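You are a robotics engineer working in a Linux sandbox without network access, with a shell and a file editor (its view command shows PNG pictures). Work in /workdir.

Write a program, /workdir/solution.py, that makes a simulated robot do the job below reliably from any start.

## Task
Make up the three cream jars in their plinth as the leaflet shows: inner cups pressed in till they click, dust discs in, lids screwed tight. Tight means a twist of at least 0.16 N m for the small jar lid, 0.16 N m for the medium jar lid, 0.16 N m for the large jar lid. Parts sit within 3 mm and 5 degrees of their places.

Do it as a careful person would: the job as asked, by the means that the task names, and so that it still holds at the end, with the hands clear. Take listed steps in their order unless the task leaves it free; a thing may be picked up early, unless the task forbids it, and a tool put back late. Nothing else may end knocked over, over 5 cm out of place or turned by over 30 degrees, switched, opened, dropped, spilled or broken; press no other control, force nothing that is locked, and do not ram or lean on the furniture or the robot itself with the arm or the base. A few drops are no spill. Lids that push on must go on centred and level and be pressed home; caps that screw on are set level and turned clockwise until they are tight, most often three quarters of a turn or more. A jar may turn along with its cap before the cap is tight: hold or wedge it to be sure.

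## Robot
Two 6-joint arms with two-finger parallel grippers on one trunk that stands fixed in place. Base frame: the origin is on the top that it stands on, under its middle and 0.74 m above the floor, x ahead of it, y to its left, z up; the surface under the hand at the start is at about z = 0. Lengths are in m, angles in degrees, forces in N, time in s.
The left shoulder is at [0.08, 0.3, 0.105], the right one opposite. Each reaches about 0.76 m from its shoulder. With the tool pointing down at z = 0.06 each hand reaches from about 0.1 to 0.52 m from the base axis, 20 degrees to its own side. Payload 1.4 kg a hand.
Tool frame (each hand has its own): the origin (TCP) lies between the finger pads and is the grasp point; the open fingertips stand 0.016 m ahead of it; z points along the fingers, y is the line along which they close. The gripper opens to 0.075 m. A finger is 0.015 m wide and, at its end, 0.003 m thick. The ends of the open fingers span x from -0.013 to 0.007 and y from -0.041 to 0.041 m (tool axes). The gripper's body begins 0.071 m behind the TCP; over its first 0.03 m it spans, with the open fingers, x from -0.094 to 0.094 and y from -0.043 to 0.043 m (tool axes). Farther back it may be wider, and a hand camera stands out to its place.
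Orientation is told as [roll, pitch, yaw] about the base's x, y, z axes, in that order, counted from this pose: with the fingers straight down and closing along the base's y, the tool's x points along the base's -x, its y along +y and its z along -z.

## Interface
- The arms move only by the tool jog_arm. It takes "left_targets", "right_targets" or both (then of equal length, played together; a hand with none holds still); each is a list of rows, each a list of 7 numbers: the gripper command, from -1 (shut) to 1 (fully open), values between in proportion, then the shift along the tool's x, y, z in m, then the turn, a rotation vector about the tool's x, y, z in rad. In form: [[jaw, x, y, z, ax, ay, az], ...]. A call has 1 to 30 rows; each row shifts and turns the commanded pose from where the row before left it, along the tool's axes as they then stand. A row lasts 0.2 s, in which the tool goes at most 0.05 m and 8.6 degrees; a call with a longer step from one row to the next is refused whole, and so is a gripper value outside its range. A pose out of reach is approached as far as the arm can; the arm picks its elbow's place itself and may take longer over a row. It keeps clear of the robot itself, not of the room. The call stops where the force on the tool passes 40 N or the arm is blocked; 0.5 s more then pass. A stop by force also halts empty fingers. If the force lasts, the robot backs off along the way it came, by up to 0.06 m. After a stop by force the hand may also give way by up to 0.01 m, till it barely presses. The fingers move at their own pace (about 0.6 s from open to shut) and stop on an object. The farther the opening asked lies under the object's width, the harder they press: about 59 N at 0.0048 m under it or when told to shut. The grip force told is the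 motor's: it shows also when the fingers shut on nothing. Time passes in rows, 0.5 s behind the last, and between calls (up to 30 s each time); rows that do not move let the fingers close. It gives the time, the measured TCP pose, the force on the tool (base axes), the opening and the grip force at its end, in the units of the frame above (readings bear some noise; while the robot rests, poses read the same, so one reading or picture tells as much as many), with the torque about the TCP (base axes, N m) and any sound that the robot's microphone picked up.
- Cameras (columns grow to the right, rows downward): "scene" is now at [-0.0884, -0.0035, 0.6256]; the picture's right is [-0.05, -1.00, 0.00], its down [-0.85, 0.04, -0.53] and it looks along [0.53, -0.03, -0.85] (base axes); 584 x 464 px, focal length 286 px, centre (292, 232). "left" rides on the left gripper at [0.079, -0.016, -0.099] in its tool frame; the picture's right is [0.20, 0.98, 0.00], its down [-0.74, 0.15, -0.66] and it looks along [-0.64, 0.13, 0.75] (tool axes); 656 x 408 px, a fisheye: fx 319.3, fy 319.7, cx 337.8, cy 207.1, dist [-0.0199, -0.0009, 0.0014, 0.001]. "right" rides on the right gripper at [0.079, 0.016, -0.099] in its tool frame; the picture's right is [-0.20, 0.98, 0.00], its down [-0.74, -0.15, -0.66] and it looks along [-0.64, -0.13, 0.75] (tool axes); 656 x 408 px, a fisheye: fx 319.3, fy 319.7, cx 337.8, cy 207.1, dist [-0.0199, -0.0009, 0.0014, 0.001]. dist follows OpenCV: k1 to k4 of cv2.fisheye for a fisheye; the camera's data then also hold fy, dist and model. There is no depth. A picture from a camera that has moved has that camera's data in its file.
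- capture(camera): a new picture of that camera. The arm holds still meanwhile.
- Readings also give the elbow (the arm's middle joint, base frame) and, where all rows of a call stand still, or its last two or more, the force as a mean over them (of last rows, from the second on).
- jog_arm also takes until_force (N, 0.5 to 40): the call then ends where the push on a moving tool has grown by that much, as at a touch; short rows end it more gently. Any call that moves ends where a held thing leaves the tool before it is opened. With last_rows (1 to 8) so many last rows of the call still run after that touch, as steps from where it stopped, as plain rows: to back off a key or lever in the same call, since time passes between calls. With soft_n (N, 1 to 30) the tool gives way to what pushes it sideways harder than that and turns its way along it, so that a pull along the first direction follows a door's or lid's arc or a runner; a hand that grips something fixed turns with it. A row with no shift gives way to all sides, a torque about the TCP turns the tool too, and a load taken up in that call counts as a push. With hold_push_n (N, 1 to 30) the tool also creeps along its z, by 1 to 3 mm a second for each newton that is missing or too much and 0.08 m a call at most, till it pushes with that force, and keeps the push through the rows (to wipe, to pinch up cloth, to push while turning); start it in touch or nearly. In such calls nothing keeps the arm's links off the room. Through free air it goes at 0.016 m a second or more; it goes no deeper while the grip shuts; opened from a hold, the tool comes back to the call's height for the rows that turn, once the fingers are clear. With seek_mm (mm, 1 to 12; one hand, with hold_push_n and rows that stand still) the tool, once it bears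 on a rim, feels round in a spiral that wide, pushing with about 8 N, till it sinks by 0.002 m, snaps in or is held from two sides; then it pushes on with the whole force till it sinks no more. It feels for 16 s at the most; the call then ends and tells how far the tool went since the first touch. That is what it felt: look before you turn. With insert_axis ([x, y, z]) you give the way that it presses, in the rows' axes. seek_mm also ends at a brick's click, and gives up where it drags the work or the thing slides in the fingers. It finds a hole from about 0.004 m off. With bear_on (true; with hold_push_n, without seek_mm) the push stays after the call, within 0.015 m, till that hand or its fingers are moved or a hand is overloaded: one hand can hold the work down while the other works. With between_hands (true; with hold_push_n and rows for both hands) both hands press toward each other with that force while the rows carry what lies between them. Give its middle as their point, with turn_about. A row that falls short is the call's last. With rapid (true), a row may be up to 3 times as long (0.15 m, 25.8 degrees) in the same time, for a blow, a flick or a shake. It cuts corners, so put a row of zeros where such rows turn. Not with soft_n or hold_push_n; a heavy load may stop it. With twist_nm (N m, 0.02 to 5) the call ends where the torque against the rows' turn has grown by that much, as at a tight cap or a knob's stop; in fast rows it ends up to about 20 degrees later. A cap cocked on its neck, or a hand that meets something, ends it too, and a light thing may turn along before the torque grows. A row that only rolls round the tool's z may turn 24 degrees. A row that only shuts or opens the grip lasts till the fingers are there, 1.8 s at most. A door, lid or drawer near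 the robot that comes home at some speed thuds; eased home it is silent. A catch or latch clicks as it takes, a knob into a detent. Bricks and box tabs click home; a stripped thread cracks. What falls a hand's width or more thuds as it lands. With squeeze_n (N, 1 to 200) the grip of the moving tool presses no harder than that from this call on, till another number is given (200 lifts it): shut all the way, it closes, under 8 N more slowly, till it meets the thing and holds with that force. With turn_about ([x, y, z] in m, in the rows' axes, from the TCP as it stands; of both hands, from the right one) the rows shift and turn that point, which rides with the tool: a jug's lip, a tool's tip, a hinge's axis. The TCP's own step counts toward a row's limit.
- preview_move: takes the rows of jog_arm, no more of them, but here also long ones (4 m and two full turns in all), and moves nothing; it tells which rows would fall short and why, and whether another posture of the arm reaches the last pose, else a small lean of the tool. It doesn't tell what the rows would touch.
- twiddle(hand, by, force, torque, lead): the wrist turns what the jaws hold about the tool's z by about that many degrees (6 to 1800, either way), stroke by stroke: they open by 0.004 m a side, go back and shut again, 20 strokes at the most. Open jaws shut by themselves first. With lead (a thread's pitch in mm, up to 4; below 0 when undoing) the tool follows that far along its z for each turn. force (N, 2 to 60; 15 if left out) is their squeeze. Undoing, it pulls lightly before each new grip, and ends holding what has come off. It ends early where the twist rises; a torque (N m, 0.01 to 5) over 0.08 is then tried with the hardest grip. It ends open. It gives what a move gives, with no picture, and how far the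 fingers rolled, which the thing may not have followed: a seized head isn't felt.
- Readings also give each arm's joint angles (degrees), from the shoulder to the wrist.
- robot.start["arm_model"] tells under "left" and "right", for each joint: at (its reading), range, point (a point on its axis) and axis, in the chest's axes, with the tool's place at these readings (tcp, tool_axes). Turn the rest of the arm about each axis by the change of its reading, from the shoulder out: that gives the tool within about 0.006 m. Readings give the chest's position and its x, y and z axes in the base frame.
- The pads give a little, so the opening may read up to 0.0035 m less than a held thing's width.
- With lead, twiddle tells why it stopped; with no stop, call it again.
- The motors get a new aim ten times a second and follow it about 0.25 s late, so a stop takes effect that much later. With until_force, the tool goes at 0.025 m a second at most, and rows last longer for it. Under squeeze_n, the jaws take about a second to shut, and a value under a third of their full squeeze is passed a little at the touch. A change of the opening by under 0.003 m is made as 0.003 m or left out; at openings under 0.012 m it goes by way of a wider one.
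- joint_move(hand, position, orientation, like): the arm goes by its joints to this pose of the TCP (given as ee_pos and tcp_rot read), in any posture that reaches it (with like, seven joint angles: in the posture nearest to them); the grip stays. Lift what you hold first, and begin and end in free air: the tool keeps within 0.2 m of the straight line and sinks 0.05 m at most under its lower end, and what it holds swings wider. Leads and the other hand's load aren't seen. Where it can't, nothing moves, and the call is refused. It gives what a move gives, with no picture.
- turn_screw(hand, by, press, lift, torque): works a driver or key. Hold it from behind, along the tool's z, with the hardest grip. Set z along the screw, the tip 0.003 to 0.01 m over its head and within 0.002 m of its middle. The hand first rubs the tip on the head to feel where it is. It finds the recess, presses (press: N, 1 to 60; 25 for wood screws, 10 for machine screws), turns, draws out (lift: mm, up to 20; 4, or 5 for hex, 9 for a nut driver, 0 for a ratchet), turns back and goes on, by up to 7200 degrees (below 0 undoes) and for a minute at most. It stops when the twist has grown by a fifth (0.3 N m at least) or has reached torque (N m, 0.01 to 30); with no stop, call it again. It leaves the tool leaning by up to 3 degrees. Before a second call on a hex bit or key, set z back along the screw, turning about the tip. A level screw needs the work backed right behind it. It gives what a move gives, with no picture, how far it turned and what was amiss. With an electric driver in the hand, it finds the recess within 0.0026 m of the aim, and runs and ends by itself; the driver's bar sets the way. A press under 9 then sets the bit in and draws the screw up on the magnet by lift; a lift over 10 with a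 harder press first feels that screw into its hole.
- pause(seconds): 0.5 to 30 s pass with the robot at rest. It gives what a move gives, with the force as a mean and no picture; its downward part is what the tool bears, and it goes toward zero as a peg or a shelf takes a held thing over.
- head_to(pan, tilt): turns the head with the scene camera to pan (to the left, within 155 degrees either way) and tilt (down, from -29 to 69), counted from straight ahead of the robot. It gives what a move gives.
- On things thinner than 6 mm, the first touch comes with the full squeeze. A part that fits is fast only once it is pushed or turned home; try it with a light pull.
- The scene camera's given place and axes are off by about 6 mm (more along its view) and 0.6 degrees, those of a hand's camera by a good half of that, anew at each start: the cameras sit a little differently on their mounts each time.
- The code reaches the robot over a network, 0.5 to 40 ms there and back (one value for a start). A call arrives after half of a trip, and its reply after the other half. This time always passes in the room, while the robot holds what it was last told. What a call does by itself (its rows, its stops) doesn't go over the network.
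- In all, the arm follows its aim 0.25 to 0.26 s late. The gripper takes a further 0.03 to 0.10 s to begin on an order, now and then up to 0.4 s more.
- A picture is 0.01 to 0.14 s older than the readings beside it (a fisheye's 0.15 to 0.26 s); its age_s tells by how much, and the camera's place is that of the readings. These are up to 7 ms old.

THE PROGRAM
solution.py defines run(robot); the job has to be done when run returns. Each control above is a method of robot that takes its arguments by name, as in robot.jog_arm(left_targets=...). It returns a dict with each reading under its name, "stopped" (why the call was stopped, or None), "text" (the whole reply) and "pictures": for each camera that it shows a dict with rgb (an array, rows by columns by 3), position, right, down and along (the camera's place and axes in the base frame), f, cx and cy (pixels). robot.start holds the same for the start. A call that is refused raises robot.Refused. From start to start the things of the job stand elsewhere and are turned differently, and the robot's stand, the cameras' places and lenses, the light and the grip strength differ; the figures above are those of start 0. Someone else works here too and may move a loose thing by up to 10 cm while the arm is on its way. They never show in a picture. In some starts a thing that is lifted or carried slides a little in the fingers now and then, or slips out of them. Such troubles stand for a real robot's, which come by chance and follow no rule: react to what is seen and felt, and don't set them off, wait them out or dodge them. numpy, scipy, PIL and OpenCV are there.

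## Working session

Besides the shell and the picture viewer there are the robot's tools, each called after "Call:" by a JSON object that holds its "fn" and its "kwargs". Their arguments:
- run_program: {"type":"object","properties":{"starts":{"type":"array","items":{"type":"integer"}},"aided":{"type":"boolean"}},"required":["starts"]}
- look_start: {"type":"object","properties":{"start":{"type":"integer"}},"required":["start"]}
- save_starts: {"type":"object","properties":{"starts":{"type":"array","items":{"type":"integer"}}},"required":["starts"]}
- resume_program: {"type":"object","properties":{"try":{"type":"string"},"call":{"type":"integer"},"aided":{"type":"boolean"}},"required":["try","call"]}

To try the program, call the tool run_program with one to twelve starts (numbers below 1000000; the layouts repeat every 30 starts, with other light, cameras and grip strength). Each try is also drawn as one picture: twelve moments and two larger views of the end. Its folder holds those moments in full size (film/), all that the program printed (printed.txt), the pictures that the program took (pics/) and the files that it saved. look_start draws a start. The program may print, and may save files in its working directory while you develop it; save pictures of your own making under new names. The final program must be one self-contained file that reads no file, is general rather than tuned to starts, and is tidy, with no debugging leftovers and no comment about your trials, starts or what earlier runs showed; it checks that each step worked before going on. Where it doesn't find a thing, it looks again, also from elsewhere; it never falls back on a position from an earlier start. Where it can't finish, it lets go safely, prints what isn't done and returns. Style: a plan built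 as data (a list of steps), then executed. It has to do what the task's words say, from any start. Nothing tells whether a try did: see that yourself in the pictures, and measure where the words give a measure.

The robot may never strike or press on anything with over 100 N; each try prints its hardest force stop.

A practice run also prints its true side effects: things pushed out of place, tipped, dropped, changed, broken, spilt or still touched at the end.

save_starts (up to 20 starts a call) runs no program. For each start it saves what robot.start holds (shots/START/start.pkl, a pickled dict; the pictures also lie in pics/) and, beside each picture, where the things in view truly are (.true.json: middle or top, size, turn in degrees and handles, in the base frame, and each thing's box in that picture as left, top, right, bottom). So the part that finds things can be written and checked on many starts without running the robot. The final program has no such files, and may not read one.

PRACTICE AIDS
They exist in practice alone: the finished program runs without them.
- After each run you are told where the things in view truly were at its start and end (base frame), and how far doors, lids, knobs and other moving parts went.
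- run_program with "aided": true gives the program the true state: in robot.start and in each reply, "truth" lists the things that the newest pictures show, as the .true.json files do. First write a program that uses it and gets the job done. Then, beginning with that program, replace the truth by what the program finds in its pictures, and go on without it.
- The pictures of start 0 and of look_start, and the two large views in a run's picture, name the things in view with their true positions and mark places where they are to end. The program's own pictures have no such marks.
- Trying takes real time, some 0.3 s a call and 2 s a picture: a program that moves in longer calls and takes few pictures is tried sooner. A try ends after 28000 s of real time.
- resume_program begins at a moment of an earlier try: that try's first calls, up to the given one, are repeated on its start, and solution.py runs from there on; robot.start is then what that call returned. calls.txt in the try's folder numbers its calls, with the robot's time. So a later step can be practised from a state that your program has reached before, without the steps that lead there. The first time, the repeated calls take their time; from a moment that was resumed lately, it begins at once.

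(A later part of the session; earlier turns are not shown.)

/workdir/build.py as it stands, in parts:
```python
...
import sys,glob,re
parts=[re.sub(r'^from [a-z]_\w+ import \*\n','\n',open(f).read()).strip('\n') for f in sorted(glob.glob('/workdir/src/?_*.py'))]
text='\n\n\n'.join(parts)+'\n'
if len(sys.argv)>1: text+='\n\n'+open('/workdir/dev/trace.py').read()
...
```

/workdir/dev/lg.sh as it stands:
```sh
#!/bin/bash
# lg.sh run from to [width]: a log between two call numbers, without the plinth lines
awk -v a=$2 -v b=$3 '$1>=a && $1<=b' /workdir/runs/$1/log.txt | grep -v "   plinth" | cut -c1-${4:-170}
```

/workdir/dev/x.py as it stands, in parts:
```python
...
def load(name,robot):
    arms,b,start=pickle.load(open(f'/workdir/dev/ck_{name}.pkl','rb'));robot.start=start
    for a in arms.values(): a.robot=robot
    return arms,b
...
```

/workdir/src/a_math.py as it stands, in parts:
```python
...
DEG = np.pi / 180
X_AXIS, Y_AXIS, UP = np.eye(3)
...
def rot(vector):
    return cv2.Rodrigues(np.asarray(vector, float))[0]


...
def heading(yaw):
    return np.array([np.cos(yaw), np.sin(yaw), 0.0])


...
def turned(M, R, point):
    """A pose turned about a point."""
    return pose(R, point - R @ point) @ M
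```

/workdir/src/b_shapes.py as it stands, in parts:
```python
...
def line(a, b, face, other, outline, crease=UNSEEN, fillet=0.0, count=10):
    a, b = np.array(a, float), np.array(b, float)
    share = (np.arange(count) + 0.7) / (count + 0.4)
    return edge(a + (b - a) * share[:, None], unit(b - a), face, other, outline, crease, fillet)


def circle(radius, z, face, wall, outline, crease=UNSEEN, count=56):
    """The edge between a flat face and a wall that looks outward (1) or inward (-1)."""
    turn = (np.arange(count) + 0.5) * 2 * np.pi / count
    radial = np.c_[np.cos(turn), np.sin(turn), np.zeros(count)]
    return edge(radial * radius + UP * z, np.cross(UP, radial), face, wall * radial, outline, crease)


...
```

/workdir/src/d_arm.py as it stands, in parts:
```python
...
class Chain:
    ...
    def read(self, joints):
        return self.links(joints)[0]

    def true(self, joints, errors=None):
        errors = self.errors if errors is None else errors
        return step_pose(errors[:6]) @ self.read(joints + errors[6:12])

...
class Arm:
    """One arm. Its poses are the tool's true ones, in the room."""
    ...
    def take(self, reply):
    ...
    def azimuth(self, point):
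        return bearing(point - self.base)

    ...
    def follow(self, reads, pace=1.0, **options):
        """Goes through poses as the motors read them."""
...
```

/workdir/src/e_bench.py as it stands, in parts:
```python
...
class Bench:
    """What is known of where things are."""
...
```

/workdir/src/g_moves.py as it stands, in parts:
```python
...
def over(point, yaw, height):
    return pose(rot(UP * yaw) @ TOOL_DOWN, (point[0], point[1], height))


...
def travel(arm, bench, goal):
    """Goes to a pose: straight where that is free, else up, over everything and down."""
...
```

```bash
cd /workdir && cut -c1-170 runs/017_start0/printed.txt | sed "s/\[\"right joints allow a turn about the tool's z of://" | head -20; grep -n "allow a turn" -r dev/*.py | head -2; python3 - <<'EOF'
import pickle
st=pickle.load(open('/workdir/shots/0/start.pkl','rb'))
m=st['arm_model']['right']
for k in m: print(k,m[k])
EOF
```

```text
[[-148.  -88.   20.  -88.    2. -118.]
 [ 173.  118.  175.   88.  178.  118.]]
(0.164, 0.046) 139 unreachable
(0.164, 0.046) 49 [70.7 31.  85.3 64.  89.1 21.7]
 up miss [-0.9 -2.2 -4.4] 0.6 q [70.7 29.8 79.1 70.8 89.2 21.8] F [0.7, 0.0, 0.7]  [100.0, -140.0]"]
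 settled miss [ 0.7 -0.2 -0.2] 0.4 q [70.7 30.1 79.8 70.6 88.8 21.5] F [-0.5, 0.1, 2.1]  [100.0, -140.0]"]
 down miss [ 0.5 -0.6 -0.2] 0.2 q [70.8 31.1 85.1 64.1 89.  21.6] F [0.4, -0.2, 1.9]  [100.0, -140.0]"]
 down miss [0.9 0.3 2.1] 0.2 q [70.8 31.1 85.7 63.7 89.  21.7] F [0.2, 1.4, 1.8]  [100.0, -140.0]"]
 down miss [0.5 1.1 2.1] 0.4 q [70.9 31.1 85.7 63.8 89.3 21.7] F [0.5, -1.8, -0.2]  [100.0, -140.0]"]
(0.164, 0.046) -41 [ 66.6  19.1 102.8  58.5  89.2 107.6]
 up miss [-1.6 -2.2 -3.8] 0.7 q [ 66.5  17.3  97.3  65.2  89.  107.7] F [0.8, -0.1, 0.5]  [10.0, -230.0]"]
 settled miss [-0.7 -0.4 -0.3] 0.3 q [ 66.6  17.6  97.5  65.3  89.2 107.7] F [0.5, -0.2, 0.3]  [10.0, -230.0]"]
 down miss [0.1 0.9 0.3] 0.2 q [ 66.7  19.1 102.8  58.7  89.2 107.5] F [0.7, 1.6, 0.9]  [10.0, -230.0]"]
 down miss [-0.1 -0.3  1.3] 0.3 q [ 66.5  19.2 103.   58.1  89.1 107.3] F [0.4, -0.4, 1.2]  [10.0, -230.0]"]
 down miss [-0.  -0.2  1.2] 0.2 q [ 66.5  19.1 103.   58.1  89.1 107.3] F [0.7, 1.1, -0.3]  [10.0, -230.0]"]
(0.19, -0.26) 0 [ 12.9 -16.9 141.   56.7  89.8  12.9]
 up miss [ 1.7  0.5 -3.2] 0.2 q [ 12.6 -19.6 135.   65.5  89.6  12.7] F [1.0, 1.6, 0.7]  [80.0, -10.0]"]
 settled miss [-0.3  0.1 -0.2] 0.2 q [ 12.6 -18.9 135.2  64.6  89.6  12.6] F [0.8, -0.6, 0.9]  [90.0, -10.0]"]
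 down miss [  2.8   1.2 -17.9] 1.0 q [ 12.6 -18.  137.7  62.1  89.8  12.9] F [-1.7, -0.1, -0.8]  [80.0, 0.0]", "stopped 
 down miss [  2.    1.4 -16.7] 1.1 q [ 13.  -17.7 137.8  61.8  90.1  13.1] F [0.2, 0.9, 0.1]  [80.0, 0.0]", "stopped in 
at [0.4, 26.23, 0.0, 73.44, 81.95, 89.68, 0.43]
range [[-148.0, 173.0], [-88.0, 118.0], [0.0, 0.0], [2.0, 175.0], [-88.0, 88.0], [2.0, 178.0], [-118.0, 118.0]]
point [[0.06, -0.3, -0.0409], [0.08, -0.2998, 0.0], [0.08, -0.2998, 0.0], [0.1967, -0.299, 0.2369], [0.4483, -0.2973, 0.2549], [0.4857, -0.297, 0.1798], [0.4452, -0.2971, 0.1456]]
axis [[0.0, 0.0, 1.0], [-0.0069, 1.0, 0.0], [0.0, 0.0, 0.0], [-0.0069, 1.0, 0.0], [-0.0069, 1.0, 0.0], [-0.9996, -0.0069, 0.0283], [-0.0283, 0.0054, -0.9996]]
slides [False, False, False, False, False, False, False]
tcp [0.3975, -0.2964, 0.0159]
tool_axes [[-0.9996, 0.0006, 0.0283], [0.0008, 1.0, 0.0053], [-0.0283, 0.0054, -0.9996]]
```

```bash
cd /workdir && sed -n 88,120p runs/015_start0/calls.txt | tr '\n' ';'; ls runs/015_start0/pics | head -50 | tr '\n' ' '; cat > solution.py <<'EOF'
def run(robot):
    s=robot.start
    print("\n".join(l[:160] for l in s["text"].splitlines() if not l.startswith(("left","chest"))))
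    robot.capture(camera="right"); robot.capture(camera="scene")
EOF
```

```text
88 140.1 s capture;89 147.3 s jog_arm;90 148.3 s pause;91 148.4 s capture;92 149.5 s jog_arm;93 150.3 s jog_arm;94 151.0 s jog_arm;95 151.8 s jog_arm;96 152.5 s jog_arm;97 153.2 s jog_arm;98 155.0 s jog_arm;99 155.9 s jog_arm;100 156.7 s jog_arm;101 157.4 s jog_arm;102 158.4 s jog_arm;103 159.1 s jog_arm;104 162.5 s jog_arm;105 163.6 s pause;106 163.6 s capture;107 165.0 s jog_arm;108 166.0 s pause;109 166.0 s capture;110 167.2 s jog_arm;111 168.1 s jog_arm;112 168.9 s jog_arm;113 169.6 s jog_arm;114 170.3 s jog_arm;115 172.0 s jog_arm;116 172.9 s jog_arm;117 173.7 s jog_arm;118 174.4 s jog_arm;119 175.4 s jog_arm;120 176.1 s jog_arm;000_left.json 000_left.png 000_right.json 000_right.png 000_scene.json 000_scene.png 004_scene.json 004_scene.png 008_left.json 008_left.png 012_left.json 012_left.png 015_left.json 015_left.png 019_left.json 019_left.png 024_left.json 024_left.png 028_left.json 028_left.png 031_left.json 031_left.png 035_left.json 035_left.png 041_right.json 041_right.png 044_right.json 044_right.png 048_right.json 048_right.png 052_right.json 052_right.png 056_right.json 056_right.png 060_right.json 060_right.png 063_right.json 063_right.png 067_right.json 067_right.png 072_left.json 072_left.png 076_left.json 076_left.png 086_left.json 086_left.png 092_left.json 092_left.png 1004_left.json 1004_left.png 
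```

Call:
{"fn": "resume_program", "kwargs": {"try": "015_start0", "call": 98, "aided": true}}

```text
start 0: the program ran to its end; ended at 155 s after 2 calls; force stops 0; side effects: none; picture: runs/018_start0/film.png
truly, at the start (base frame, m): small outer jar middle [0.176, 0.179, 0.023], turned 132.0 degrees; small dust disc middle [0.277, -0.178, 0.016], turned -53.0 degrees; medium outer jar middle [0.437, 0.176, 0.03], turned -159.0 degrees; medium dust disc middle [0.456, 0.05, 0.016], turned -158.0 degrees; large outer jar middle [0.272, 0.302, 0.031], turned -157.0 degrees; large dust disc middle [0.45, -0.161, 0.016], turned -65.0 degrees; small inner cup middle [0.454, 0.246, 0.025], turned 109.0 degrees; small jar lid middle [0.195, -0.305, 0.018], turned -171.0 degrees; medium inner cup middle [0.17, -0.059, 0.02], turned -12.0 degrees; medium jar lid middle [0.335, -0.281, 0.021], turned -90.0 degrees; large inner cup middle [0.195, -0.127, 0.027], turned 0.0 degrees; large jar lid middle [0.43, -0.348, 0.019], turned 0.0 degrees; teal t-shirt middle [0.447, 0.518, 0.044], its own corners (two of the hem, then the upper outer ends) [[0.353, 0.509, 0.004], [0.457, 0.537, 0.002], [0.366, 0.389, 0.012], [0.378, 0.577, 0.001]], the middle of its top edge [0.557, 0.485, 0.004], 12% lying open; jar plinth middle [0.343, -0.005, 0.02], turned -90.0 degrees; kit board middle [0.345, -0.005, 0.004], turned -90.0 degrees; cream jar leaflet middle [0.612, 0.005, 0.133], turned -90.0 degrees
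truly, at the end (base frame, m): small outer jar middle [0.176, 0.179, 0.023], turned 132.0 degrees; small dust disc middle [0.277, -0.178, 0.016], turned -53.0 degrees; medium outer jar middle [0.437, 0.176, 0.03], turned -159.0 degrees; medium dust disc middle [0.456, 0.05, 0.016], turned -158.0 degrees; large outer jar middle [0.161, 0.048, 0.023], turned 139.0 degrees; large dust disc middle [0.45, -0.161, 0.016], turned -65.0 degrees; small inner cup middle [0.454, 0.246, 0.025], turned 109.0 degrees; medium inner cup middle [0.17, -0.059, 0.02], turned -12.0 degrees; large inner cup middle [0.195, -0.127, 0.027], turned 0.0 degrees; jar plinth middle [0.343, -0.005, 0.02], turned -90.0 degrees; kit board middle [0.345, -0.005, 0.004], turned -90.0 degrees; teal t-shirt middle [0.447, 0.518, 0.044], its own corners (two of the hem, then the upper outer ends) [[0.353, 0.509, 0.004], [0.457, 0.537, 0.002], [0.366, 0.389, 0.012], [0.378, 0.577, 0.001]], the middle of its top edge [0.557, 0.485, 0.004], 12% lying open; cream jar leaflet middle [0.612, 0.005, 0.133], turned -90.0 degrees
time: 155.0
right_ee_pos: [0.1671, 0.0541, 0.0494]
right_tcp_rot: [-0.6, -2.7, 51.0]
right_ft_force: [0.1, -0.7, 0.6]
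right_moment: [0.01, 0.0, -0.02]
right_gripper_width: 0.075
right_finger_force: 0.1
right_joint angles: [71.5, 30.0, 0.0, 83.3, 64.3, 91.5, 20.5]
right_elbow: [0.1079, -0.156, 0.334]
right joints allow a turn about the tool's z of: [100.0, -140.0]
head pan, tilt: [-2.8, 58.3]
```

```bash
cd /workdir && python3 - <<'EOF'
import re,glob
parts=[re.sub(r'^from [a-z]_\w+ import \*\n','\n',open(f).read()).strip('\n') for f in sorted(glob.glob('/workdir/src/[a-g]_*.py'))]
open('solution.py','w').write('\n\n\n'.join(parts)+'''

import pickle
def run(robot):
    rng=np.random.default_rng(2); out=[]; bench=Bench()
    for side in ("left","right"):
        arm=Arm(robot,side); s=arm.sign
        for spot,yaw,lean in (((0.33,s*0.05,0.12),-s*0.7,14),((0.22,s*0.2,0.11),-s*0.2,0)):
            goal=over(spot,yaw,spot[2]); goal=turned(goal,rot(np.cross(heading(arm.azimuth(goal[:3,3])),UP)*lean*DEG),goal[:3,3])
            travel(arm,bench,goal); q0=arm.joints.copy()
            for k in range(70):
                size=rng.choice([0.12,0.3,0.8])*DEG
                if k%4==0: d=np.sign(rng.normal(size=6)-(arm.joints-q0)/(1*DEG))
                dq=d*size*rng.uniform(0.3,1,6)
                before=arm.joints.copy()
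                r=arm.follow([arm.chain.read(arm.joints+dq)])
                row=[side,spot,dq,before,arm.joints.copy()]
                if k%2 and k>35:
                    arm.take(robot.pause(seconds=0.5))
                row.append(arm.joints.copy())
                out.append(row)
        travel(arm,bench,over((0.3,s*0.3),0,0.14))
    pickle.dump(out,open("fr.pkl","wb"))
''')
EOF
```

```text
(no output)
```

Call:
{"fn": "run_program", "kwargs": {"starts": [1,6]}}

```text
start 1: the program ran to its end; ended at 294 s after 358 calls; force stops 0; side effects: none; picture: runs/019_start1/film.png
truly, at the start (base frame, m): small outer jar middle [0.373, 0.349, 0.027], turned 10.0 degrees; small dust disc middle [0.235, -0.171, 0.016], turned 68.0 degrees; medium outer jar middle [0.453, 0.059, 0.03], turned 111.0 degrees; medium dust disc middle [0.331, -0.143, 0.016], turned 0.0 degrees; large outer jar middle [0.22, 0.341, 0.031], turned -80.0 degrees; large dust disc middle [0.442, -0.082, 0.016], turned -6.0 degrees; small inner cup middle [0.207, 0.122, 0.025], turned 144.0 degrees; small jar lid middle [0.197, -0.265, 0.019], turned 118.0 degrees; medium inner cup middle [0.088, -0.021, 0.02], turned 122.0 degrees; medium jar lid middle [0.336, -0.264, 0.021], turned 165.0 degrees; large inner cup middle [0.247, 0.035, 0.029], turned -105.0 degrees; large jar lid middle [0.458, -0.264, 0.021], turned 149.0 degrees; jar plinth middle [0.343, 0.045, 0.02], turned -90.0 degrees; cream jar leaflet middle [0.599, 0.107, 0.133], turned -89.0 degrees; kit board middle [0.345, 0.045, 0.004], turned -90.0 degrees; teal t-shirt middle [0.447, 0.568, 0.044], its own corners (two of the hem, then the upper outer ends) [[0.353, 0.559, 0.004], [0.457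, 0.587, 0.002], [0.366, 0.439, 0.012], [0.378, 0.627, 0.001]], the middle of its top edge [0.557, 0.535, 0.004], 12% lying open
truly, at the end (base frame, m): small outer jar middle [0.373, 0.349, 0.027], turned 10.0 degrees; small dust disc middle [0.235, -0.171, 0.016], turned 68.0 degrees; medium outer jar middle [0.453, 0.059, 0.03], turned 111.0 degrees; medium dust disc middle [0.331, -0.143, 0.016], turned 0.0 degrees; large outer jar middle [0.22, 0.341, 0.031], turned -80.0 degrees; large dust disc middle [0.442, -0.082, 0.016], turned -6.0 degrees; small inner cup middle [0.207, 0.122, 0.025], turned 144.0 degrees; small jar lid middle [0.197, -0.265, 0.019], turned 118.0 degrees; medium inner cup middle [0.088, -0.021, 0.02], turned 122.0 degrees; medium jar lid middle [0.336, -0.264, 0.021], turned 165.0 degrees; large inner cup middle [0.247, 0.035, 0.029], turned -105.0 degrees; large jar lid middle [0.458, -0.264, 0.021], turned 149.0 degrees; jar plinth middle [0.343, 0.045, 0.02], turned -90.0 degrees; kit board middle [0.345, 0.045, 0.004], turned -90.0 degrees; teal t-shirt middle [0.447, 0.568, 0.044], its own corners (two of the hem, then the upper outer ends) [[0.353, 0.559, 0.004], [0.457, 0.587, 0.002], [0.366, 0.439, 0.012], [0.378, 0.627, 0.001]], the middle of its top edge [0.557, 0.535, 0.004], 12% lying open; cream jar leaflet middle [0.599, 0.107, 0.133], turned -89.0 degrees

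start 6: the program ran to its end; ended at 299 s after 358 calls; force stops 0; side effects: none; picture: runs/019_start6/film.png
truly, at the start (base frame, m): small outer jar middle [0.089, 0.1, 0.019], turned -51.0 degrees; small dust disc middle [0.131, -0.128, 0.008], turned -102.0 degrees; medium outer jar middle [0.461, 0.052, 0.03], turned -98.0 degrees; medium dust disc middle [0.44, -0.057, 0.016], turned 9.0 degrees; large outer jar middle [0.377, 0.177, 0.031], turned -18.0 degrees; large dust disc middle [0.4, -0.225, 0.016], turned 173.0 degrees; small inner cup middle [0.249, 0.031, 0.025], turned -90.0 degrees; small jar lid middle [0.251, -0.399, 0.018], turned 94.0 degrees; medium inner cup middle [0.12, -0.038, 0.02], turned 127.0 degrees; medium jar lid middle [0.32, -0.413, 0.017], turned -116.0 degrees; large inner cup middle [0.192, -0.224, 0.026], turned 128.0 degrees; large jar lid middle [0.419, -0.405, 0.018], turned -73.0 degrees; teal t-shirt middle [0.447, 0.468, 0.044], its own corners (two of the hem, then the upper outer ends) [[0.353, 0.459, 0.004], [0.457, 0.487, 0.002], [0.366, 0.339, 0.012], [0.378, 0.527, 0.001]], the middle of its top edge [0.557, 0.435, 0.004], 12% lying open; jar plinth middle [0.343, -0.055, 0.02], turned -90.0 degrees; kit board middle [0.345, -0.055, 0.004], turned -90.0 degrees; cream jar leaflet middle [0.612, -0.051, 0.133], turned -90.0 degrees
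truly, at the end (base frame, m): small outer jar middle [0.089, 0.1, 0.019], turned -51.0 degrees; small dust disc middle [0.131, -0.128, 0.008], turned -102.0 degrees; medium outer jar middle [0.461, 0.052, 0.03], turned -98.0 degrees; medium dust disc middle [0.44, -0.057, 0.016], turned 9.0 degrees; large outer jar middle [0.377, 0.177, 0.031], turned -18.0 degrees; large dust disc middle [0.4, -0.225, 0.016], turned 173.0 degrees; small inner cup middle [0.249, 0.031, 0.025], turned -90.0 degrees; small jar lid middle [0.251, -0.399, 0.018], turned 94.0 degrees; medium inner cup middle [0.12, -0.038, 0.02], turned 127.0 degrees; medium jar lid middle [0.32, -0.413, 0.017], turned -116.0 degrees; large inner cup middle [0.192, -0.224, 0.026], turned 128.0 degrees; large jar lid middle [0.419, -0.405, 0.018], turned -73.0 degrees; teal t-shirt middle [0.447, 0.468, 0.044], its own corners (two of the hem, then the upper outer ends) [[0.353, 0.459, 0.004], [0.457, 0.487, 0.002], [0.366, 0.339, 0.012], [0.378, 0.527, 0.001]], the middle of its top edge [0.557, 0.435, 0.004], 12% lying open; jar plinth middle [0.343, -0.055, 0.02], turned -90.0 degrees; kit board middle [0.345, -0.055, 0.004], turned -90.0 degrees; cream jar leaflet middle [0.612, -0.051, 0.133], turned -90.0 degrees
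```

```bash
cd /workdir && cat > dev/fr.py <<'EOF'
import pickle,numpy as np,cv2
D=np.pi/180
rows=[]
for s in (1,6):
    out=pickle.load(open(f'/workdir/runs/019_start{s}/fr.pkl','rb'))
    for b in range(4):
        o=out[b*70:(b+1)*70];dq=np.array([x[2] for x in o])/D;b4=np.array([x[3] for x in o])/D;m=np.array([x[4] for x in o])/D;mp=np.array([x[5] for x in o])/D
        c=np.cumsum(dq,0)+b4[0];txt=[]
        for j in range(6):
            best=None
            for dl in np.arange(0,1.2,0.02):
                # one-step prediction with a play model whose state is corrected by what was seen
                e=0;res=[]
                for k in range(70):
                    e+=dq[k,j];pred=e-np.clip(e,-dl,dl);got=m[k,j]-b4[k,j];res.append(got-pred);e=np.clip(e-pred,-dl,dl)
                r=np.std(res[4:])
                if best is None or r<best[0]: best=(r,dl)
            txt.append('%.2f(%.2f/%.2f)'%(best[1],best[0],np.std((m-b4-dq)[4:,j])))
        print(s,o[0][0],o[0][1],' '.join(txt),'creep',np.std((mp-m)[37::2],0).round(2))
        if s==1 and b<3:
            ims=[]
            for j in range(6):
                im=np.full((200,220,3),255,np.uint8)
                cc=c[:,j]-c[:,j].mean();mm=m[:,j]-m[:,j].mean();k=95/max(np.abs(cc).max(),np.abs(mm).max())
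                P=np.int32(np.c_[110+cc*k,100-mm*k])
                cv2.line(im,(15,195),(205,5),(200,200,200));cv2.polylines(im,[P],False,(255,150,150))
                for p in P: cv2.circle(im,tuple(p),1,(0,0,200),-1)
                cv2.putText(im,'j%d %.1f'%(j,95/k),(3,12),0,.4,(0,0,0));ims.append(im)
            rows.append(np.hstack(ims))
cv2.imwrite('/tmp/fr.png',np.vstack(rows))
EOF
python3 dev/fr.py
```

```text
1 left (0.33, 0.05, 0.12) 0.24(0.11/0.14) 1.06(0.13/0.24) 0.28(0.15/0.21) 0.24(0.17/0.20) 0.12(0.13/0.15) 0.20(0.14/0.15) creep [0.03 0.04 0.05 0.05 0.02 0.02]
1 left (0.22, 0.2, 0.11) 0.20(0.17/0.18) 0.34(0.16/0.21) 0.56(0.15/0.24) 0.20(0.15/0.18) 0.34(0.14/0.19) 0.32(0.13/0.21) creep [0.03 0.1  0.05 0.06 0.02 0.04]
1 right (0.33, -0.05, 0.12) 0.22(0.11/0.18) 0.60(0.14/0.27) 0.26(0.20/0.27) 0.32(0.18/0.24) 0.34(0.16/0.22) 0.24(0.14/0.20) creep [0.04 0.04 0.06 0.04 0.02 0.03]
1 right (0.22, -0.2, 0.11) 0.06(0.16/0.16) 0.38(0.16/0.24) 0.26(0.13/0.20) 0.30(0.13/0.19) 0.26(0.13/0.17) 0.18(0.17/0.19) creep [0.04 0.03 0.03 0.03 0.03 0.04]
6 left (0.33, 0.05, 0.12) 0.38(0.11/0.15) 1.06(0.14/0.26) 0.20(0.26/0.28) 0.18(0.21/0.23) 0.54(0.16/0.20) 0.30(0.13/0.18) creep [0.03 0.04 0.05 0.06 0.01 0.05]
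6 left (0.22, 0.2, 0.11) 0.22(0.15/0.19) 0.32(0.13/0.22) 0.36(0.15/0.24) 0.24(0.15/0.19) 0.44(0.14/0.20) 0.20(0.15/0.22) creep [0.04 0.04 0.04 0.03 0.04 0.04]
6 right (0.33, -0.05, 0.12) 0.18(0.10/0.15) 0.48(0.17/0.25) 0.24(0.19/0.22) 0.28(0.19/0.22) 0.26(0.14/0.20) 0.24(0.14/0.20) creep [0.01 0.04 0.05 0.05 0.03 0.01]
6 right (0.22, -0.2, 0.11) 0.08(0.16/0.17) 0.48(0.17/0.26) 0.36(0.13/0.23) 0.24(0.11/0.17) 0.32(0.11/0.16) 0.18(0.16/0.20) creep [0.07 0.04 0.06 0.05 0.03 0.05]
```

View /tmp/fr.png

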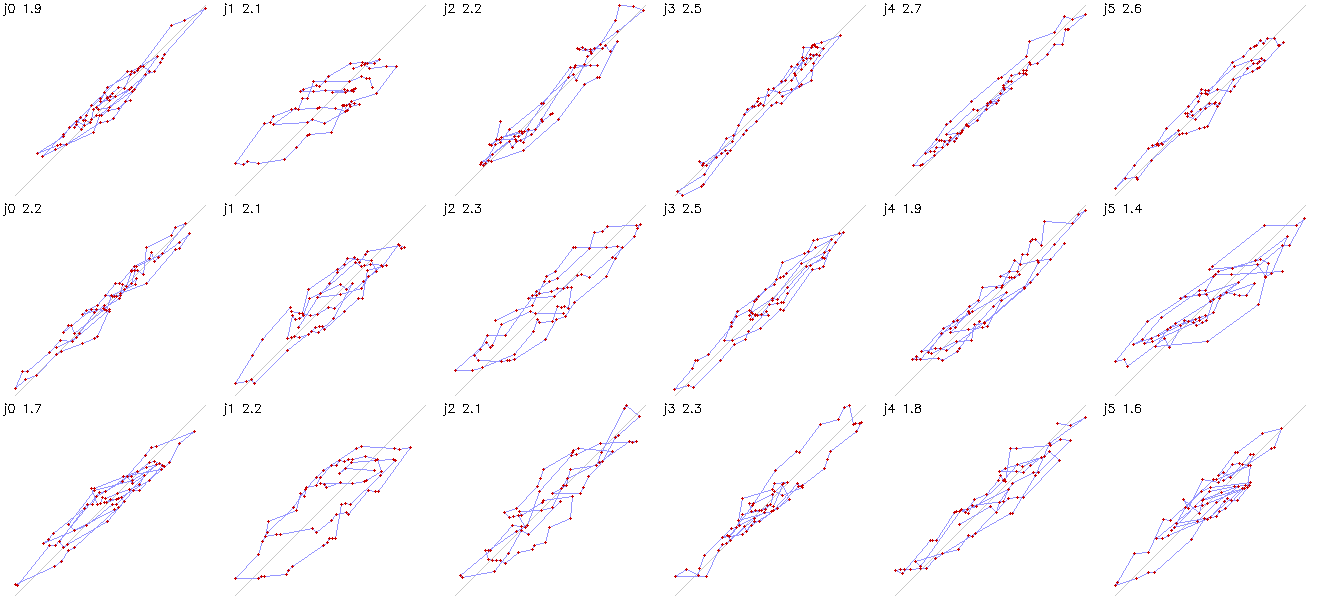

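```bash
cd /workdir && python3 - <<'EOF'
import re,glob,collections
for r in sorted(glob.glob('runs/015_*')):
    step=None;prev=None
    for l in open(r+'/log.txt'):
        if ' STEP ' in l: step=l.split('STEP')[1].strip()[11:]
        if ' lined ' in l: prev=l
        if ' lower False' in l: print(r[9:],l.split()[0],step,'|',re.sub(r' +',' ',prev.split('lined')[1].split(' p[')[0]),re.sub(r' +',' ',l.split('}')[1].split(' p[')[0]),l.split('F[')[1].split(']')[0],'feel' if 'True' in l else '')
print(sum(open(r+'/log.txt').read().count(' lower True') for r in glob.glob('runs/015_*')))
EOF
dev/lg.sh 015_start2 418 600 150 | grep -v unsettled
```

```text
start0 1171 small dust disc |  [ 0.4 -0.4 10. ] tilt 1.0 l  [ 3.3 -2. 5.6] l 2.18, -2.72, 6.71 
start0 1196 small dust disc |  [0.2 0.6 8.3] tilt 0.3 l  [ 3. -1.5 6. ] l 2.38, -1.81, 6.71 
start1 1777 medium jar lid |  [-0.2 0.7 13.1] tilt 0.5 l  [ 0.5 0.4 10.8] l 1.67, -2.3, 6.82 
start1 1793 medium jar lid |  [-0. 0.2 12.7] tilt 0.3 l  [ 2.8 -0.4 10.3] l 0.68, -2.16, 6.49 
start1 1808 medium jar lid |  [ 0. 0. 12.2] tilt 0.3 l  [2.6 0.9 9.2] l -0.01, -0.41, 5.27 feel
start1 1834 medium jar lid |  [-0.3 0.1 13.6] tilt 0.1 l  [ 1.8 -2.3 9. ] l -0.16, -0.3, 5.25 feel
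start2 845 medium dust disc |  [ 0.4 -0.5 10.3] tilt 1.0 r  [1.9 1.1 5.8] r 3.64, 2.47, 6.92 
start2 866 medium dust disc |  [ 0.7 -0.5 9.8] tilt 0.6 r  [1.2 0.6 5.6] r 3.45, 2.29, 5.85 
start2 893 medium dust disc |  [ 0.8 -0.4 9.8] tilt 0.5 r  [0.5 1.7 5.7] r 0.14, -0.34, 5.78 feel
start2 911 medium dust disc |  [-0. -0.7 9.9] tilt 1.2 r  [-0.6 1.4 5.7] r 0.54, -0.17, 5.46 feel
start2 973 medium dust disc |  [ 0.6 0.3 10.4] tilt 1.2 r  [2.4 2.2 5.9] r 3.81, 2.59, 6.38 
start2 990 medium dust disc |  [ 0. 0.4 11.2] tilt 0.5 r  [0.8 1.4 5.9] r 2.83, 2.03, 6.73 
start2 1022 medium dust disc |  [-0.6 -0.2 7.7] tilt 0.3 r  [-0.8 2.4 5.7] r 0.27, -0.01, 5.83 feel
start2 1039 medium dust disc |  [-0.6 -0. 6.9] tilt 0.2 r  [-0.4 2.2 5.7] r 0.29, -0.13, 5.75 feel
start2 1094 medium dust disc |  [-0.1 0. 9.3] tilt 0.7 r  [1. 1.3 5.5] r 1.92, 1.48, 5.39 
start2 1117 medium dust disc |  [0. 0. 9.] tilt 0.4 r  [1.3 1.1 6.3] r 2.41, 1.81, 6.36 
start2 1133 medium dust disc |  [ 0.1 -0.4 7.6] tilt 1.0 r  [1.5 1.5 5.2] r 0.29, -0.36, 5.57 feel
start22 119 large outer jar |  [ 0.6 0.2 13.4] tilt 0.3 r  [4.2 2.3 8.3] r 1.84, 0.88, 6.39 
start22 141 large outer jar |  [ 0.1 0.4 13.4] tilt 0.0 r  [3.5 2. 8.1] r 1.74, 0.76, 5.76 
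start22 256 small outer jar |  [ 0.4 0.4 12. ] tilt 0.3 l  [ 3. -1.9 5.7] l 1.6, -1.67, 6.41 
start22 273 small outer jar |  [-0.3 -0.6 13.7] tilt 0.6 l  [ 2.8 -2.6 6.8] l 2.63, -1.82, 6.13 
start22 713 large dust disc |  [ 0.6 -0.3 10.4] tilt 0.4 r  [3.7 1.4 5.6] r 1.12, 0.63, 7.08 
start22 853 small dust disc |  [0.8 0.6 9.5] tilt 0.3 r  [1.2 1. 5.9] r 3.75, 3.23, 7.08 
start22 970 small dust disc |  [0.1 0.2 8.1] tilt 0.7 r  [-0.6 -0.5 3.8] r 3.65, 3.36, 6.17 
start22 1058 small dust disc |  [-0.4 -0.2 8.6] tilt 0.3 l  [ 1.4 -2.4 3.9] l 2.88, -2.46, 6.85 
start22 1076 small dust disc |  [-0.2 -0. 9.4] tilt 0.3 l  [ 1.2 -1.2 5.1] l 1.63, -1.92, 6.76 
start22 1194 small dust disc |  [0.3 0. 8. ] tilt 0.4 l  [0.5 0.1 4.8] l 2.7, -2.13, 6.04 
start23 520 large dust disc |  [-0. 0.3 10.2] tilt 0.4 r  [1.6 1.3 4.8] r 2.95, 1.18, 6.55 
start23 783 small dust disc |  [ 1.7 -0.1 10.8] tilt 0.4 r  [2.3 0.3 6.3] r 1.8, 1.42, 5.48 
start3 474 large dust disc |  [-0.3 -0.4 9.2] tilt 0.2 r  [4.2 2. 5.1] r 2.95, 0.35, 6.87 
start3 510 large dust disc |  [ 0.1 -0.4 8.6] tilt 0.7 r  [3.3 0.9 5.5] r 3.11, 0.81, 7.07 
start3 529 large dust disc |  [-0.6 0.1 9.9] tilt 0.3 r  [3.5 2.2 5. ] r 0.1, 0.09, 5.67 feel
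start3 598 medium dust disc |  [-0.1 -0.5 10.2] tilt 0.8 r  [2.5 1.2 5.5] r 0.63, 0.92, 6.63 
start3 811 medium jar lid |  [ 0.4 -0.3 13.3] tilt 0.4 r  [ 2.3 1.1 11.9] r 1.12, 2.31, 7.07 
start3 838 medium jar lid |  [ 0.6 -0.4 13.4] tilt 0.1 r  [ 2.6 1.3 11.9] r 1.68, 1.96, 7.0 
start4 236 medium outer jar |  [-0.2 0.7 12.4] tilt 0.3 r  [1.9 2.6 7.5] r 3.37, 1.54, 6.8 
start4 357 large inner cup |  [ 0.4 -0. 44.4] tilt 0.3 r  [ 9. 4.6 29.3] r 3.44, 2.05, 6.45 
start5 548 large dust disc |  [0.9 0.3 8.8] tilt 0.1 r  [2.4 1.5 6. ] r 3.29, 3.31, 7.04 
start5 763 small dust disc |  [-0.5 -0.3 8.9] tilt 0.6 l  [ 2.2 -2. 6. ] l 2.1, -1.05, 6.15 
start5 831 small dust disc |  [ 0.5 -0.3 7.9] tilt 0.9 l  [ 3.1 -1.8 6.5] l 2.51, -2.01, 6.34 
start5 913 small dust disc |  [ 0. -0.6 9.4] tilt 1.1 l  [ 1. -1.2 6.6] l 1.4, -0.73, 6.81 
start5 946 small dust disc |  [-0.1 0.1 8. ] tilt 0.4 l  [ 1.7 -0.9 6.5] l 2.65, -1.49, 6.72 
start5 976 small dust disc |  [-0.1 -0.4 8.8] tilt 0.4 l  [ 2.9 -1.2 6.2] l 0.24, -0.15, 5.65 feel
start5 1068 small dust disc |  [-0.1 0.6 9.7] tilt 0.6 l  [ 2.7 -1.4 6.4] l 2.81, -1.83, 6.05 
start6 1037 small outer jar |  [ 0.3 0.2 12.6] tilt 0.4 l  [ 0.7 -0.7 6.2] l 3.56, -3.55, 5.34 
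start6 1068 small outer jar |  [-0. 0.2 11.8] tilt 0.1 l  [ 0.9 -0.6 6.6] l 2.6, -2.72, 6.49 
start6 1097 small outer jar |  [ 0.2 0.5 12.5] tilt 0.2 l  [-0.6 1. 8. ] l 0.09, -0.6, 4.99 feel
start7 807 medium jar lid |  [-0.4 -0.4 12.6] tilt 0.3 l  [ 1.8 -2.3 11.2] l 0.98, -1.79, 7.14 
start7 827 medium jar lid |  [ 0.1 -0.7 14. ] tilt 0.2 l  [ 2.4 -2.9 10.8] l 1.77, -2.34, 7.51 
start7 856 medium jar lid |  [ 0. -0.3 12.9] tilt 0.5 l  [ 2.7 -4.2 10.9] l -0.38, -0.14, 5.57 feel
start9 126 large outer jar |  [ 0.6 -0.2 11.9] tilt 0.2 r  [2.9 1.2 7.7] r 2.29, 1.55, 5.78 
start9 208 medium outer jar |  [-0.2 0.2 11.9] tilt 0.1 r  [2.2 2.6 8. ] r 3.67, 2.0, 5.91 
start9 947 large jar lid |  [-0.2 -0.2 14.6] tilt 0.3 r  [1.3 0.9 8.8] r 1.2, 1.7, 6.48 
start9 965 large jar lid |  [ 0.1 -0.5 12.5] tilt 0.4 r  [1.8 1.2 8.6] r 2.73, 1.76, 6.54 
127
420 502   survey ['scup', 'sdisc'] none []
420 502   choose small inner cup [274.3 120.5  25.1] t1 ['left'] ('left', 'pitch 0', 0.05)
423 505   poise True small inner cup [275.2 120.7  24.8] t1 s0.89/128  TRUE [265. 120.  25.] t0 y69.0 [0.008, 0.043]
427 512   shut l p[273.7 122.9  47.2] q6 9 room 31 F[-0.39, 0.51, 0.38] M0.0 w31.2
431 515   grip True s0.73/94 [-2.6 -0.2 39.8] [0.9 0.7] w31.2
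434 518   grip True s0.79/103 [-2.8 -0.2 40.6] [0.1 0.9] w31.2
434 518   jar s0.81/59 [-1.3 -3.5 -0.   0.1 -0.2 -0.4]
444 525   grip True s0.78/102 [-2.7 -0.1 40.5] [0.2 0.8] w31.2
444 525   jar s0.69/23 [-0.8  0.4 -0.2 -0.1 -0.  -1. ]
444 525   lined [-0.  -0.5 34.3] tilt 0.4 l p[354.2  85.4 102.4] q6 -3 room 11 F[1.15, -1.4, 0.22] M0.02 w31.2
445 530   lower True {'feel': False} [ 2.3 -1.1  7.5] l p[356.2  84.9  75.6] q6 -3 room 18 F[2.53, -2.17, 3.35] M0.02 w31.2
450 535   released l p[355.7  84.9 109. ] q6 -3 room 10 F[-0.1, 0.7, -1.3] M0.02 w44.2
453 537   seated None s0.88/98  TRUE [347.  79.  46.] t0 y58.0 [0.029, 0.063]
456 539   seated None s0.90/100  TRUE [347.  79.  46.] t0 y58.0 [0.029, 0.063]
456 539   choose small inner cup [358.8  83.5  52.3] t1 ['left'] ('left', 'pitch 0', 0.05)
459 542   survey [] none []
461 547  overview small inner cup [-76.9 481.8  15.6] t87; medium dust disc [ 461.  -108.6   16.7] t6; small jar lid [ 204.7 -239.    19.7] t20; mediu
461 547   choose small inner cup [-76.9 481.8  15.6] t87 ['left'] ('left', 'pitch 52', 0.05)
464 556   survey [] none ['scup']
466 563  overview small inner cup [542.8  83.7  19.9] t13; medium dust disc [ 460.2 -108.5   17.6] t6; small jar lid [ 204.9 -238.9   20.1] t22; mediu
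466 563   choose small inner cup [542.8  83.7  19.9] t13 ['left'] None
470 575   survey ['mdisc'] none ['scup']
472 582  overview small inner cup [ 437.6 -103.    29.4] t14; small jar lid [ 204.8 -238.9   20.1] t22; medium jar lid [ 536.3 -370.6   13.2] t2; larg
472 582   choose small inner cup [ 437.6 -103.    29.4] t14 ['left'] ('left', 'pitch 0', 0.044)
477 594   survey ['mdisc'] none ['scup']
480 600   survey [] none ['scup']
484 613   PLINTH MOVED [352.   -4.7  32. ] 0.26662638476161254
484 613   survey ['ldisc'] none ['scup']
489 625   survey [] none ['scup']
492 630   survey [] none ['scup']
495 636   survey [] none ['scup']
499 650   survey ['sdisc'] none ['scup']
503 662   survey [] none ['scup']
506 667   PLINTH MOVED [346.9  -2.5  32. ] -0.508052785391773
506 667   survey [] none ['scup']
509 671   survey ['scup'] none []
509 671   choose small inner cup [353.3  82.2  48.6] t1 ['left'] ('left', 'pitch 0', 0.05)
512 677   PLINTH MOVED [352.   -3.9  32. ] 0.2012882914144057
512 677   survey [] none []
512 677   choose small inner cup [353.3  82.2  48.6] t1 ['left'] ('left', 'pitch 0', 0.05)
515 679   poise True small inner cup [356.2  80.4  46. ] t0 s0.89/99  TRUE [347.  79.  46.] t0 y58.0 [0.029, 0.063]
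520 687   shut l p[355.8  80.5  67.7] q6 -8 room 19 F[0.55, -0.57, 0.18] M-0.01 w33.4
523 690   grip True s0.59/81 [-3.6  0.6 41.1] [ 2.8 -0.2] w33.4
527 693   grip True s0.64/85 [-5.   1.4 41.8] [ 4.2 -1.3] w33.4
527 693   jar s0.07/4 [-0.8  0.4 -0.2 -0.1 -0.  -1. ]
533 697   grip True s0.63/82 [-5.7  1.5 42.1] [ 4.9 -1.6] w33.4
533 697   jar s0.00/0 [-0.8  0.4 -0.2 -0.1 -0.  -1. ]
541 703   grip True s0.60/78 [-8.1  0.7 43.3] [ 7.3 -0. ] w33.4
541 703   jar s0.12/5 [-0.8  0.4 -0.2 -0.1 -0.  -1. ]
549 708   grip True s0.62/87 [-1.   0.2 39.3] [0.6 0.1] w33.4
549 708   jar s0.00/0 [-0.8  0.4 -0.2 -0.1 -0.  -1. ]
557 714   grip True s0.63/88 [-1.1  0.2 39.4] [0.6 0.2] w33.4
557 714   jar s0.00/0 [-0.8  0.4 -0.2 -0.1 -0.  -1. ]
557 714   lined [-0.5  0.4 32.4] tilt 0.6 l p[354.8  81.4  99.4] q6 9 room 9 F[-2.32, 1.54, -1.46] M-0.03 w33.4
558 718   lower True {'feel': False} [ 2.  -1.7  6. ] l p[356.9  79.5  73. ] q6 10 room 16 F[1.24, -0.59, 3.02] M0.0 w33.4
563 723   released l p[356.9  79.7 108.5] q6 9 room 7 F[-3.6, 2.1, -1.2] M0.0 w43.7
566 726   seated None s0.91/101  TRUE [346.  74.  56.] t0 y77.0 [0.039, 0.073]
571 737   seated None s0.92/103  TRUE [346.  74.  56.] t0 y77.0 [0.039, 0.073]
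571 737   choose small inner cup [357.8  79.2  50.9] t1 ['left'] ('left', 'pitch 0', 0.05)
574 740   survey [] none []
576 745  overview small inner cup [-77.  481.5  15.7] t87; small jar lid [ 204.7 -238.9   20. ] t21; medium jar lid [ 536.3 -370.6   13.1] t2; large j
576 745   choose small inner cup [-77.  481.5  15.7] t87 ['left'] ('left', 'pitch 52', 0.05)
579 754   survey [] none ['scup']
581 760  overview small inner cup [ 437.5 -102.8   29.4] t14; small jar lid [ 204.6 -239.    19.5] t20; medium jar lid [ 536.7 -371.    12.8] t1; larg
581 760   choose small inner cup [ 437.5 -102.8   29.4] t14 ['left'] ('left', 'pitch 0', 0.044)
586 771   survey ['mdisc'] none ['scup']
589 780  overview small inner cup [-47.5  51.5  17.1] t93; small jar lid [ 204.8 -238.9   20.1] t21; medium jar lid [ 535.7 -370.2   13.8] t3; large j
589 780   choose small inner cup [-47.5  51.5  17.1] t93 ['left'] None
593 790   survey ['sdisc'] none ['scup']
596 795   survey ['scup'] none []
596 795   choose small inner cup [355.3  74.3  55.2] t2 ['left'] ('left', 'pitch 0', 0.05)
599 800   survey [] none []
599 800   choose small inner cup [355.3  74.3  55.2] t2 ['left'] ('left', 'pitch 0', 0.05)
```

```bash
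cd /workdir && df -h /workdir | tail -1; du -sh runs/015_start0; awk '$1>=430 && $1<=456' runs/015_start2/log.txt | grep "plinth" | cut -c1-100; python3 -c "
import json;t=json.load(open('shots/0/pics/000_scene.true.json'));t=t if isinstance(t,list) else t['things']
for x in t: print(x['name'],x.get('size'))"; dev/lg.sh 015_start5 100 200 150 | grep -v unsettled | head -24; dev/lg.sh 015_start7 704 760 150 | grep -v unsettled | head -12
```

```text
/dev/vda        252G  3.1G   79G   4% /
78M	runs/015_start0
444 525    plinth s0.71/64 views 18 [ 1.   3.6 -1.3 -0.1 -0.   0.1]
453 537    plinth s0.65/62 views 18 [ 1.  -0.4 -1.6  0.4 -0.2  0.1]
456 539    plinth s0.68/69 views 18 [ 1.3 -0.4 -1.6  0.4 -0.3  0.1]
small outer jar [0.042, 0.042, 0.038]
small dust disc [0.032, 0.032, 0.016]
medium outer jar [0.05, 0.05, 0.043]
medium dust disc [0.04, 0.04, 0.016]
large outer jar [0.058, 0.058, 0.046]
large dust disc [0.048, 0.048, 0.016]
small inner cup [0.032, 0.032, 0.034]
small jar lid [0.042, 0.042, 0.025]
medium inner cup [0.04, 0.04, 0.04]
medium jar lid [0.05, 0.05, 0.025]
large inner cup [0.048, 0.048, 0.042]
large jar lid [0.058, 0.058, 0.025]
teal t-shirt None
jar plinth [0.256, 0.088, 0.024]
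kit board [0.67, 0.28, 0.008]
cream jar leaflet [0.42, 0.193, 0.265]
104 155   survey ['mdisc', 'ldisc', 'mjar', 'llid'] none []
104 155   choose medium outer jar [436.3 -22.2  29. ] t1 ['left'] ('right', 'pitch 8', 0.068)
107 164   poise True medium outer jar [436.  -22.7  29.6] t0 s0.68/92  TRUE [438. -21.  30.] t0 y0.0 [0.008, 0.051]
114 171   take TROUBLE the fingers met something on the way down
114 171   choose medium outer jar [436.  -22.7  29.6] t0 ['left'] ('right', 'pitch 8', 0.068)
118 177   survey ['mjar'] none []
118 177   choose medium outer jar [436.5 -21.3  28.6] t1 ['left'] ('left', 'pitch 16', 0.068)
118 177   choose medium outer jar [436.5 -21.3  28.6] t1 ['left'] ('left', 'pitch 16', 0.068)
123 192   survey ['mjar', 'ldisc'] none []
123 192   choose medium outer jar [436.9 -22.7  28.3] t0 ['left'] ('right', 'pitch 8', 0.068)
123 192   choose medium outer jar [436.9 -22.7  28.3] t0 ['left'] ('right', 'pitch 8', 0.068)
129 208   survey ['mjar'] none []
129 208   choose medium outer jar [436.4 -22.6  30. ] t0 ['left'] ('left', 'pitch 16', 0.068)
129 208   choose medium outer jar [436.4 -22.6  30. ] t0 ['left'] ('left', 'pitch 16', 0.068)
135 223   survey ['mjar', 'ldisc'] none []
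135 223   choose medium outer jar [436.6 -22.8  28.9] t0 ['left'] ('right', 'pitch 8', 0.068)
135 223   choose medium outer jar [436.6 -22.8  28.9] t0 ['left'] ('right', 'pitch 8', 0.068)
140 238   survey ['mjar'] none []
140 238   choose medium outer jar [436.  -21.3  28.8] t1 ['left'] ('left', 'pitch 16', 0.068)
140 238   choose medium outer jar [436.  -21.3  28.8] t1 ['left'] ('left', 'pitch 16', 0.068)
146 254   survey ['mjar', 'ldisc'] none []
146 254   choose medium outer jar [436.7 -22.9  28.4] t0 ['left'] ('right', 'pitch 8', 0.068)
148 260   choose medium outer jar [436.7 -22.9  28.4] t0 ['left'] ('right', 'pitch 8', 0.068)
152 269   survey ['mjar'] none []
706 821   survey ['sdisc'] none []
706 821   choose small dust disc [ 112.7 -158.7    8.2] t2 ['left'] ('left', 'pitch 0', 0.020499999999999997)
709 823   poise True small dust disc [ 112.5 -157.9    8.2] t1 s0.76/76  TRUE [  94. -155.    8.] t0 y112.0 [0.0, 0.016]
721 835   take TROUBLE the fingers met something on the way down
726 839   choose small dust disc [ 112.5 -157.9    8.2] t1 ['left'] ('right', 'pitch 16', 0.020499999999999997)
734 848   choose small dust disc [ 112.5 -157.9    8.2] t1 ['left'] ('right', 'pitch 16', 0.020499999999999997)
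735 848   choose small dust disc [ 112.5 -157.9    8.2] t1 ['left'] ('right', 'pitch 16', 0.020499999999999997)
736 848   choose small dust disc [ 112.5 -157.9    8.2] t1 ['left'] ('right', 'pitch 16', 0.020499999999999997)
737 848   choose small dust disc [ 112.5 -157.9    8.2] t1 ['left'] ('right', 'pitch 16', 0.020499999999999997)
737 848 FAILED put in the small dust disc real 895
737 848 STEP put on the medium jar lid
737 848   choose medium jar lid [ 464.6 -246.1   20.8] t2 ['left'] ('right', 'pitch 0', 0.068)
```

```bash
cd /workdir && dev/lg.sh 015_start22 380 520 140 | grep -v unsettled | head -24; dev/lg.sh 015_start22 1240 1330 140 | grep -v unsettled | head -20; dev/lg.sh 015_start6 1206 1240 140 | head -8; ls runs/015_start22/v1[23]*
```

```text
382 469   survey ['mcup'] none []
382 469   choose medium inner cup [168.8 -21.2  16.3] t88 ['right'] ('right', 'pitch 90', 0.057999999999999996)
385 472   poise True medium inner cup [169.1 -20.7  14.5] t87 s0.76/109  TRUE [162. -29.  18.] t86 y-95.0 [-0.011, 0.047]
390 480   shut r p[151.2 -20.8  24.2] q6 67 room 36 F[-0.47, 0.24, 1.08] M-0.01 w37.9
394 483   grip True s0.66/87 [-40.2  -0.6  10.7] [57.3  0.5] w37.9
397 486   grip True s0.70/92 [-40.4  -0.7  10.8] [57.3  0.6] w37.9
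397 486   survey ['sdisc'] none []
405 493   released r p[ 144.  -104.7   79.3] q6 62 room 24 F[-0.1, -1.5, -2.3] M0.05 w56.0
405 493   set down r p[ 144.  -104.7   79.3] q6 62 room 24 F[-0.1, -1.5, -2.3] M0.05 w56.0
405 493   choose medium inner cup [ 166.  -105.4   20.5] t90 ['right'] ('left', 'pitch 52', 0.057999999999999996)
411 511   survey ['sdisc', 'mcup'] none []
411 511   choose medium inner cup [ 158.3 -106.    18.8] t88 ['right'] ('left', 'pitch 52', 0.057999999999999996)
414 517   poise True medium inner cup [ 157.4 -104.4   20.4] t89 s0.57/78  TRUE [ 152. -112.   18.] t86 y-97.0 [-0.011, 0.047]
424 525   take TROUBLE the fingers met something on the way down
429 529   choose medium inner cup [ 157.4 -104.4   20.4] t89 ['right'] ('left', 'pitch 70', 0.057999999999999996)
433 533   survey ['mcup', 'sdisc'] none []
433 533   choose medium inner cup [ 157.5 -106.4   18.4] t87 ['right'] ('right', 'pitch 58', 0.057999999999999996)
433 533   choose medium inner cup [ 157.5 -106.4   18.4] t87 ['right'] ('right', 'pitch 58', 0.057999999999999996)
439 551   survey ['mcup'] none []
439 551   choose medium inner cup [ 156.4 -104.9   18.5] t88 ['right'] ('left', 'pitch 58', 0.057999999999999996)
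439 551   choose medium inner cup [ 156.4 -104.9   18.5] t88 ['right'] ('left', 'pitch 58', 0.057999999999999996)
444 565   survey ['mcup'] none []
444 565   choose medium inner cup [ 155.4 -106.    19.2] t88 ['right'] ('left', 'pitch 58', 0.057999999999999996)
447 568   survey ['sdisc'] none ['mcup']
1243 1570   survey ['slid', 'llid'] none []
1243 1570   choose small jar lid [ 310.2 -319.5   22. ] t0 ['left'] ('right', 'pitch 0', 0.06)
1246 1573   poise True small jar lid [ 310.2 -319.2   21.3] t0 s0.77/70  TRUE [ 308. -325.   21.] t0 y-108.0 [0.008, 0.033]
1250 1580   shut r p[ 309.5 -318.7   32.3] q6 -4 room 37 F[0.15, -0.3, 1.03] M-0.01 w40.9
1254 1582   grip True s0.74/53 [ 0.1  0.4 22.9] [-2. -1.] w40.9
1259 1589   grip True s0.64/48 [-0.3  0.4 23.8] [-1.9 -1.8] w40.9
1259 1589   survey [] none []
1267 1597   released r p[162.4 -18.   65.2] q6 -3 room 30 F[0.9, 0.6, -1.9] M0.09 w58.0
1267 1597   set down r p[162.4 -18.   65.2] q6 -3 room 30 F[0.9, 0.6, -1.9] M0.09 w58.0
1267 1597   choose small jar lid [164.  -15.4  12.5] t0 ['left'] ('left', 'pitch 0', 0.06)
1272 1611   survey ['mcup', 'slid'] none []
1272 1611   choose small jar lid [163.6 -16.8  10.9] t1 ['left'] ('left', 'pitch 0', 0.06)
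1275 1614   poise True small jar lid [165.3 -16.3  11.2] t1 s0.85/77  TRUE [160. -22.  13.] t0 y-28.0 [0.0, 0.025]
1279 1620   shut l p[165.2 -16.3  22. ] q6 2 room 30 F[0.01, 1.26, 0.72] M0.03 w41.2
1283 1623   grip True s0.65/46 [ 1.5  0.  21.4] [0.2 0.4] w41.2
1288 1630   grip True s0.58/42 [ 0.9  0.2 22.4] [-0.5  0.7] w41.2
1288 1630   jar s0.92/14 [-0.7  0.6  0.1 -0.1 -0.  -0. ]
1298 1637   grip False s0.37/27 [ 0.9  0.2 22.4] [-0.5  0.7] w41.2
1298 1637   jar s0.91/10 [-0.7  0.6  0.1 -0.1 -0.  -0. ]
1298 1637   line_up TROUBLE it has slid askew in the fingers
1210 1306   survey ['scup'] none []
1210 1306   choose small inner cup [200.9  16.9  17. ] t101 ['left', 'right'] None
1210 1306   choose small inner cup [200.9  16.9  17. ] t101 ['left', 'right'] None
1213 1312   survey ['ljar', 'sdisc'] none []
1213 1312   choose small inner cup [200.9  16.9  17. ] t101 ['left', 'right'] None
1215 1317   choose small inner cup [200.9  16.9  17. ] t101 ['left', 'right'] None
1218 1323   survey ['sdisc'] none []
1218 1323   choose small inner cup [200.9  16.9  17. ] t101 ['left', 'right'] None
runs/015_start22/v1298_grip.jpg
runs/015_start22/v1334_grip.jpg
runs/015_start22/v1345_grip.jpg
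runs/015_start22/v1394_grip.jpg
```

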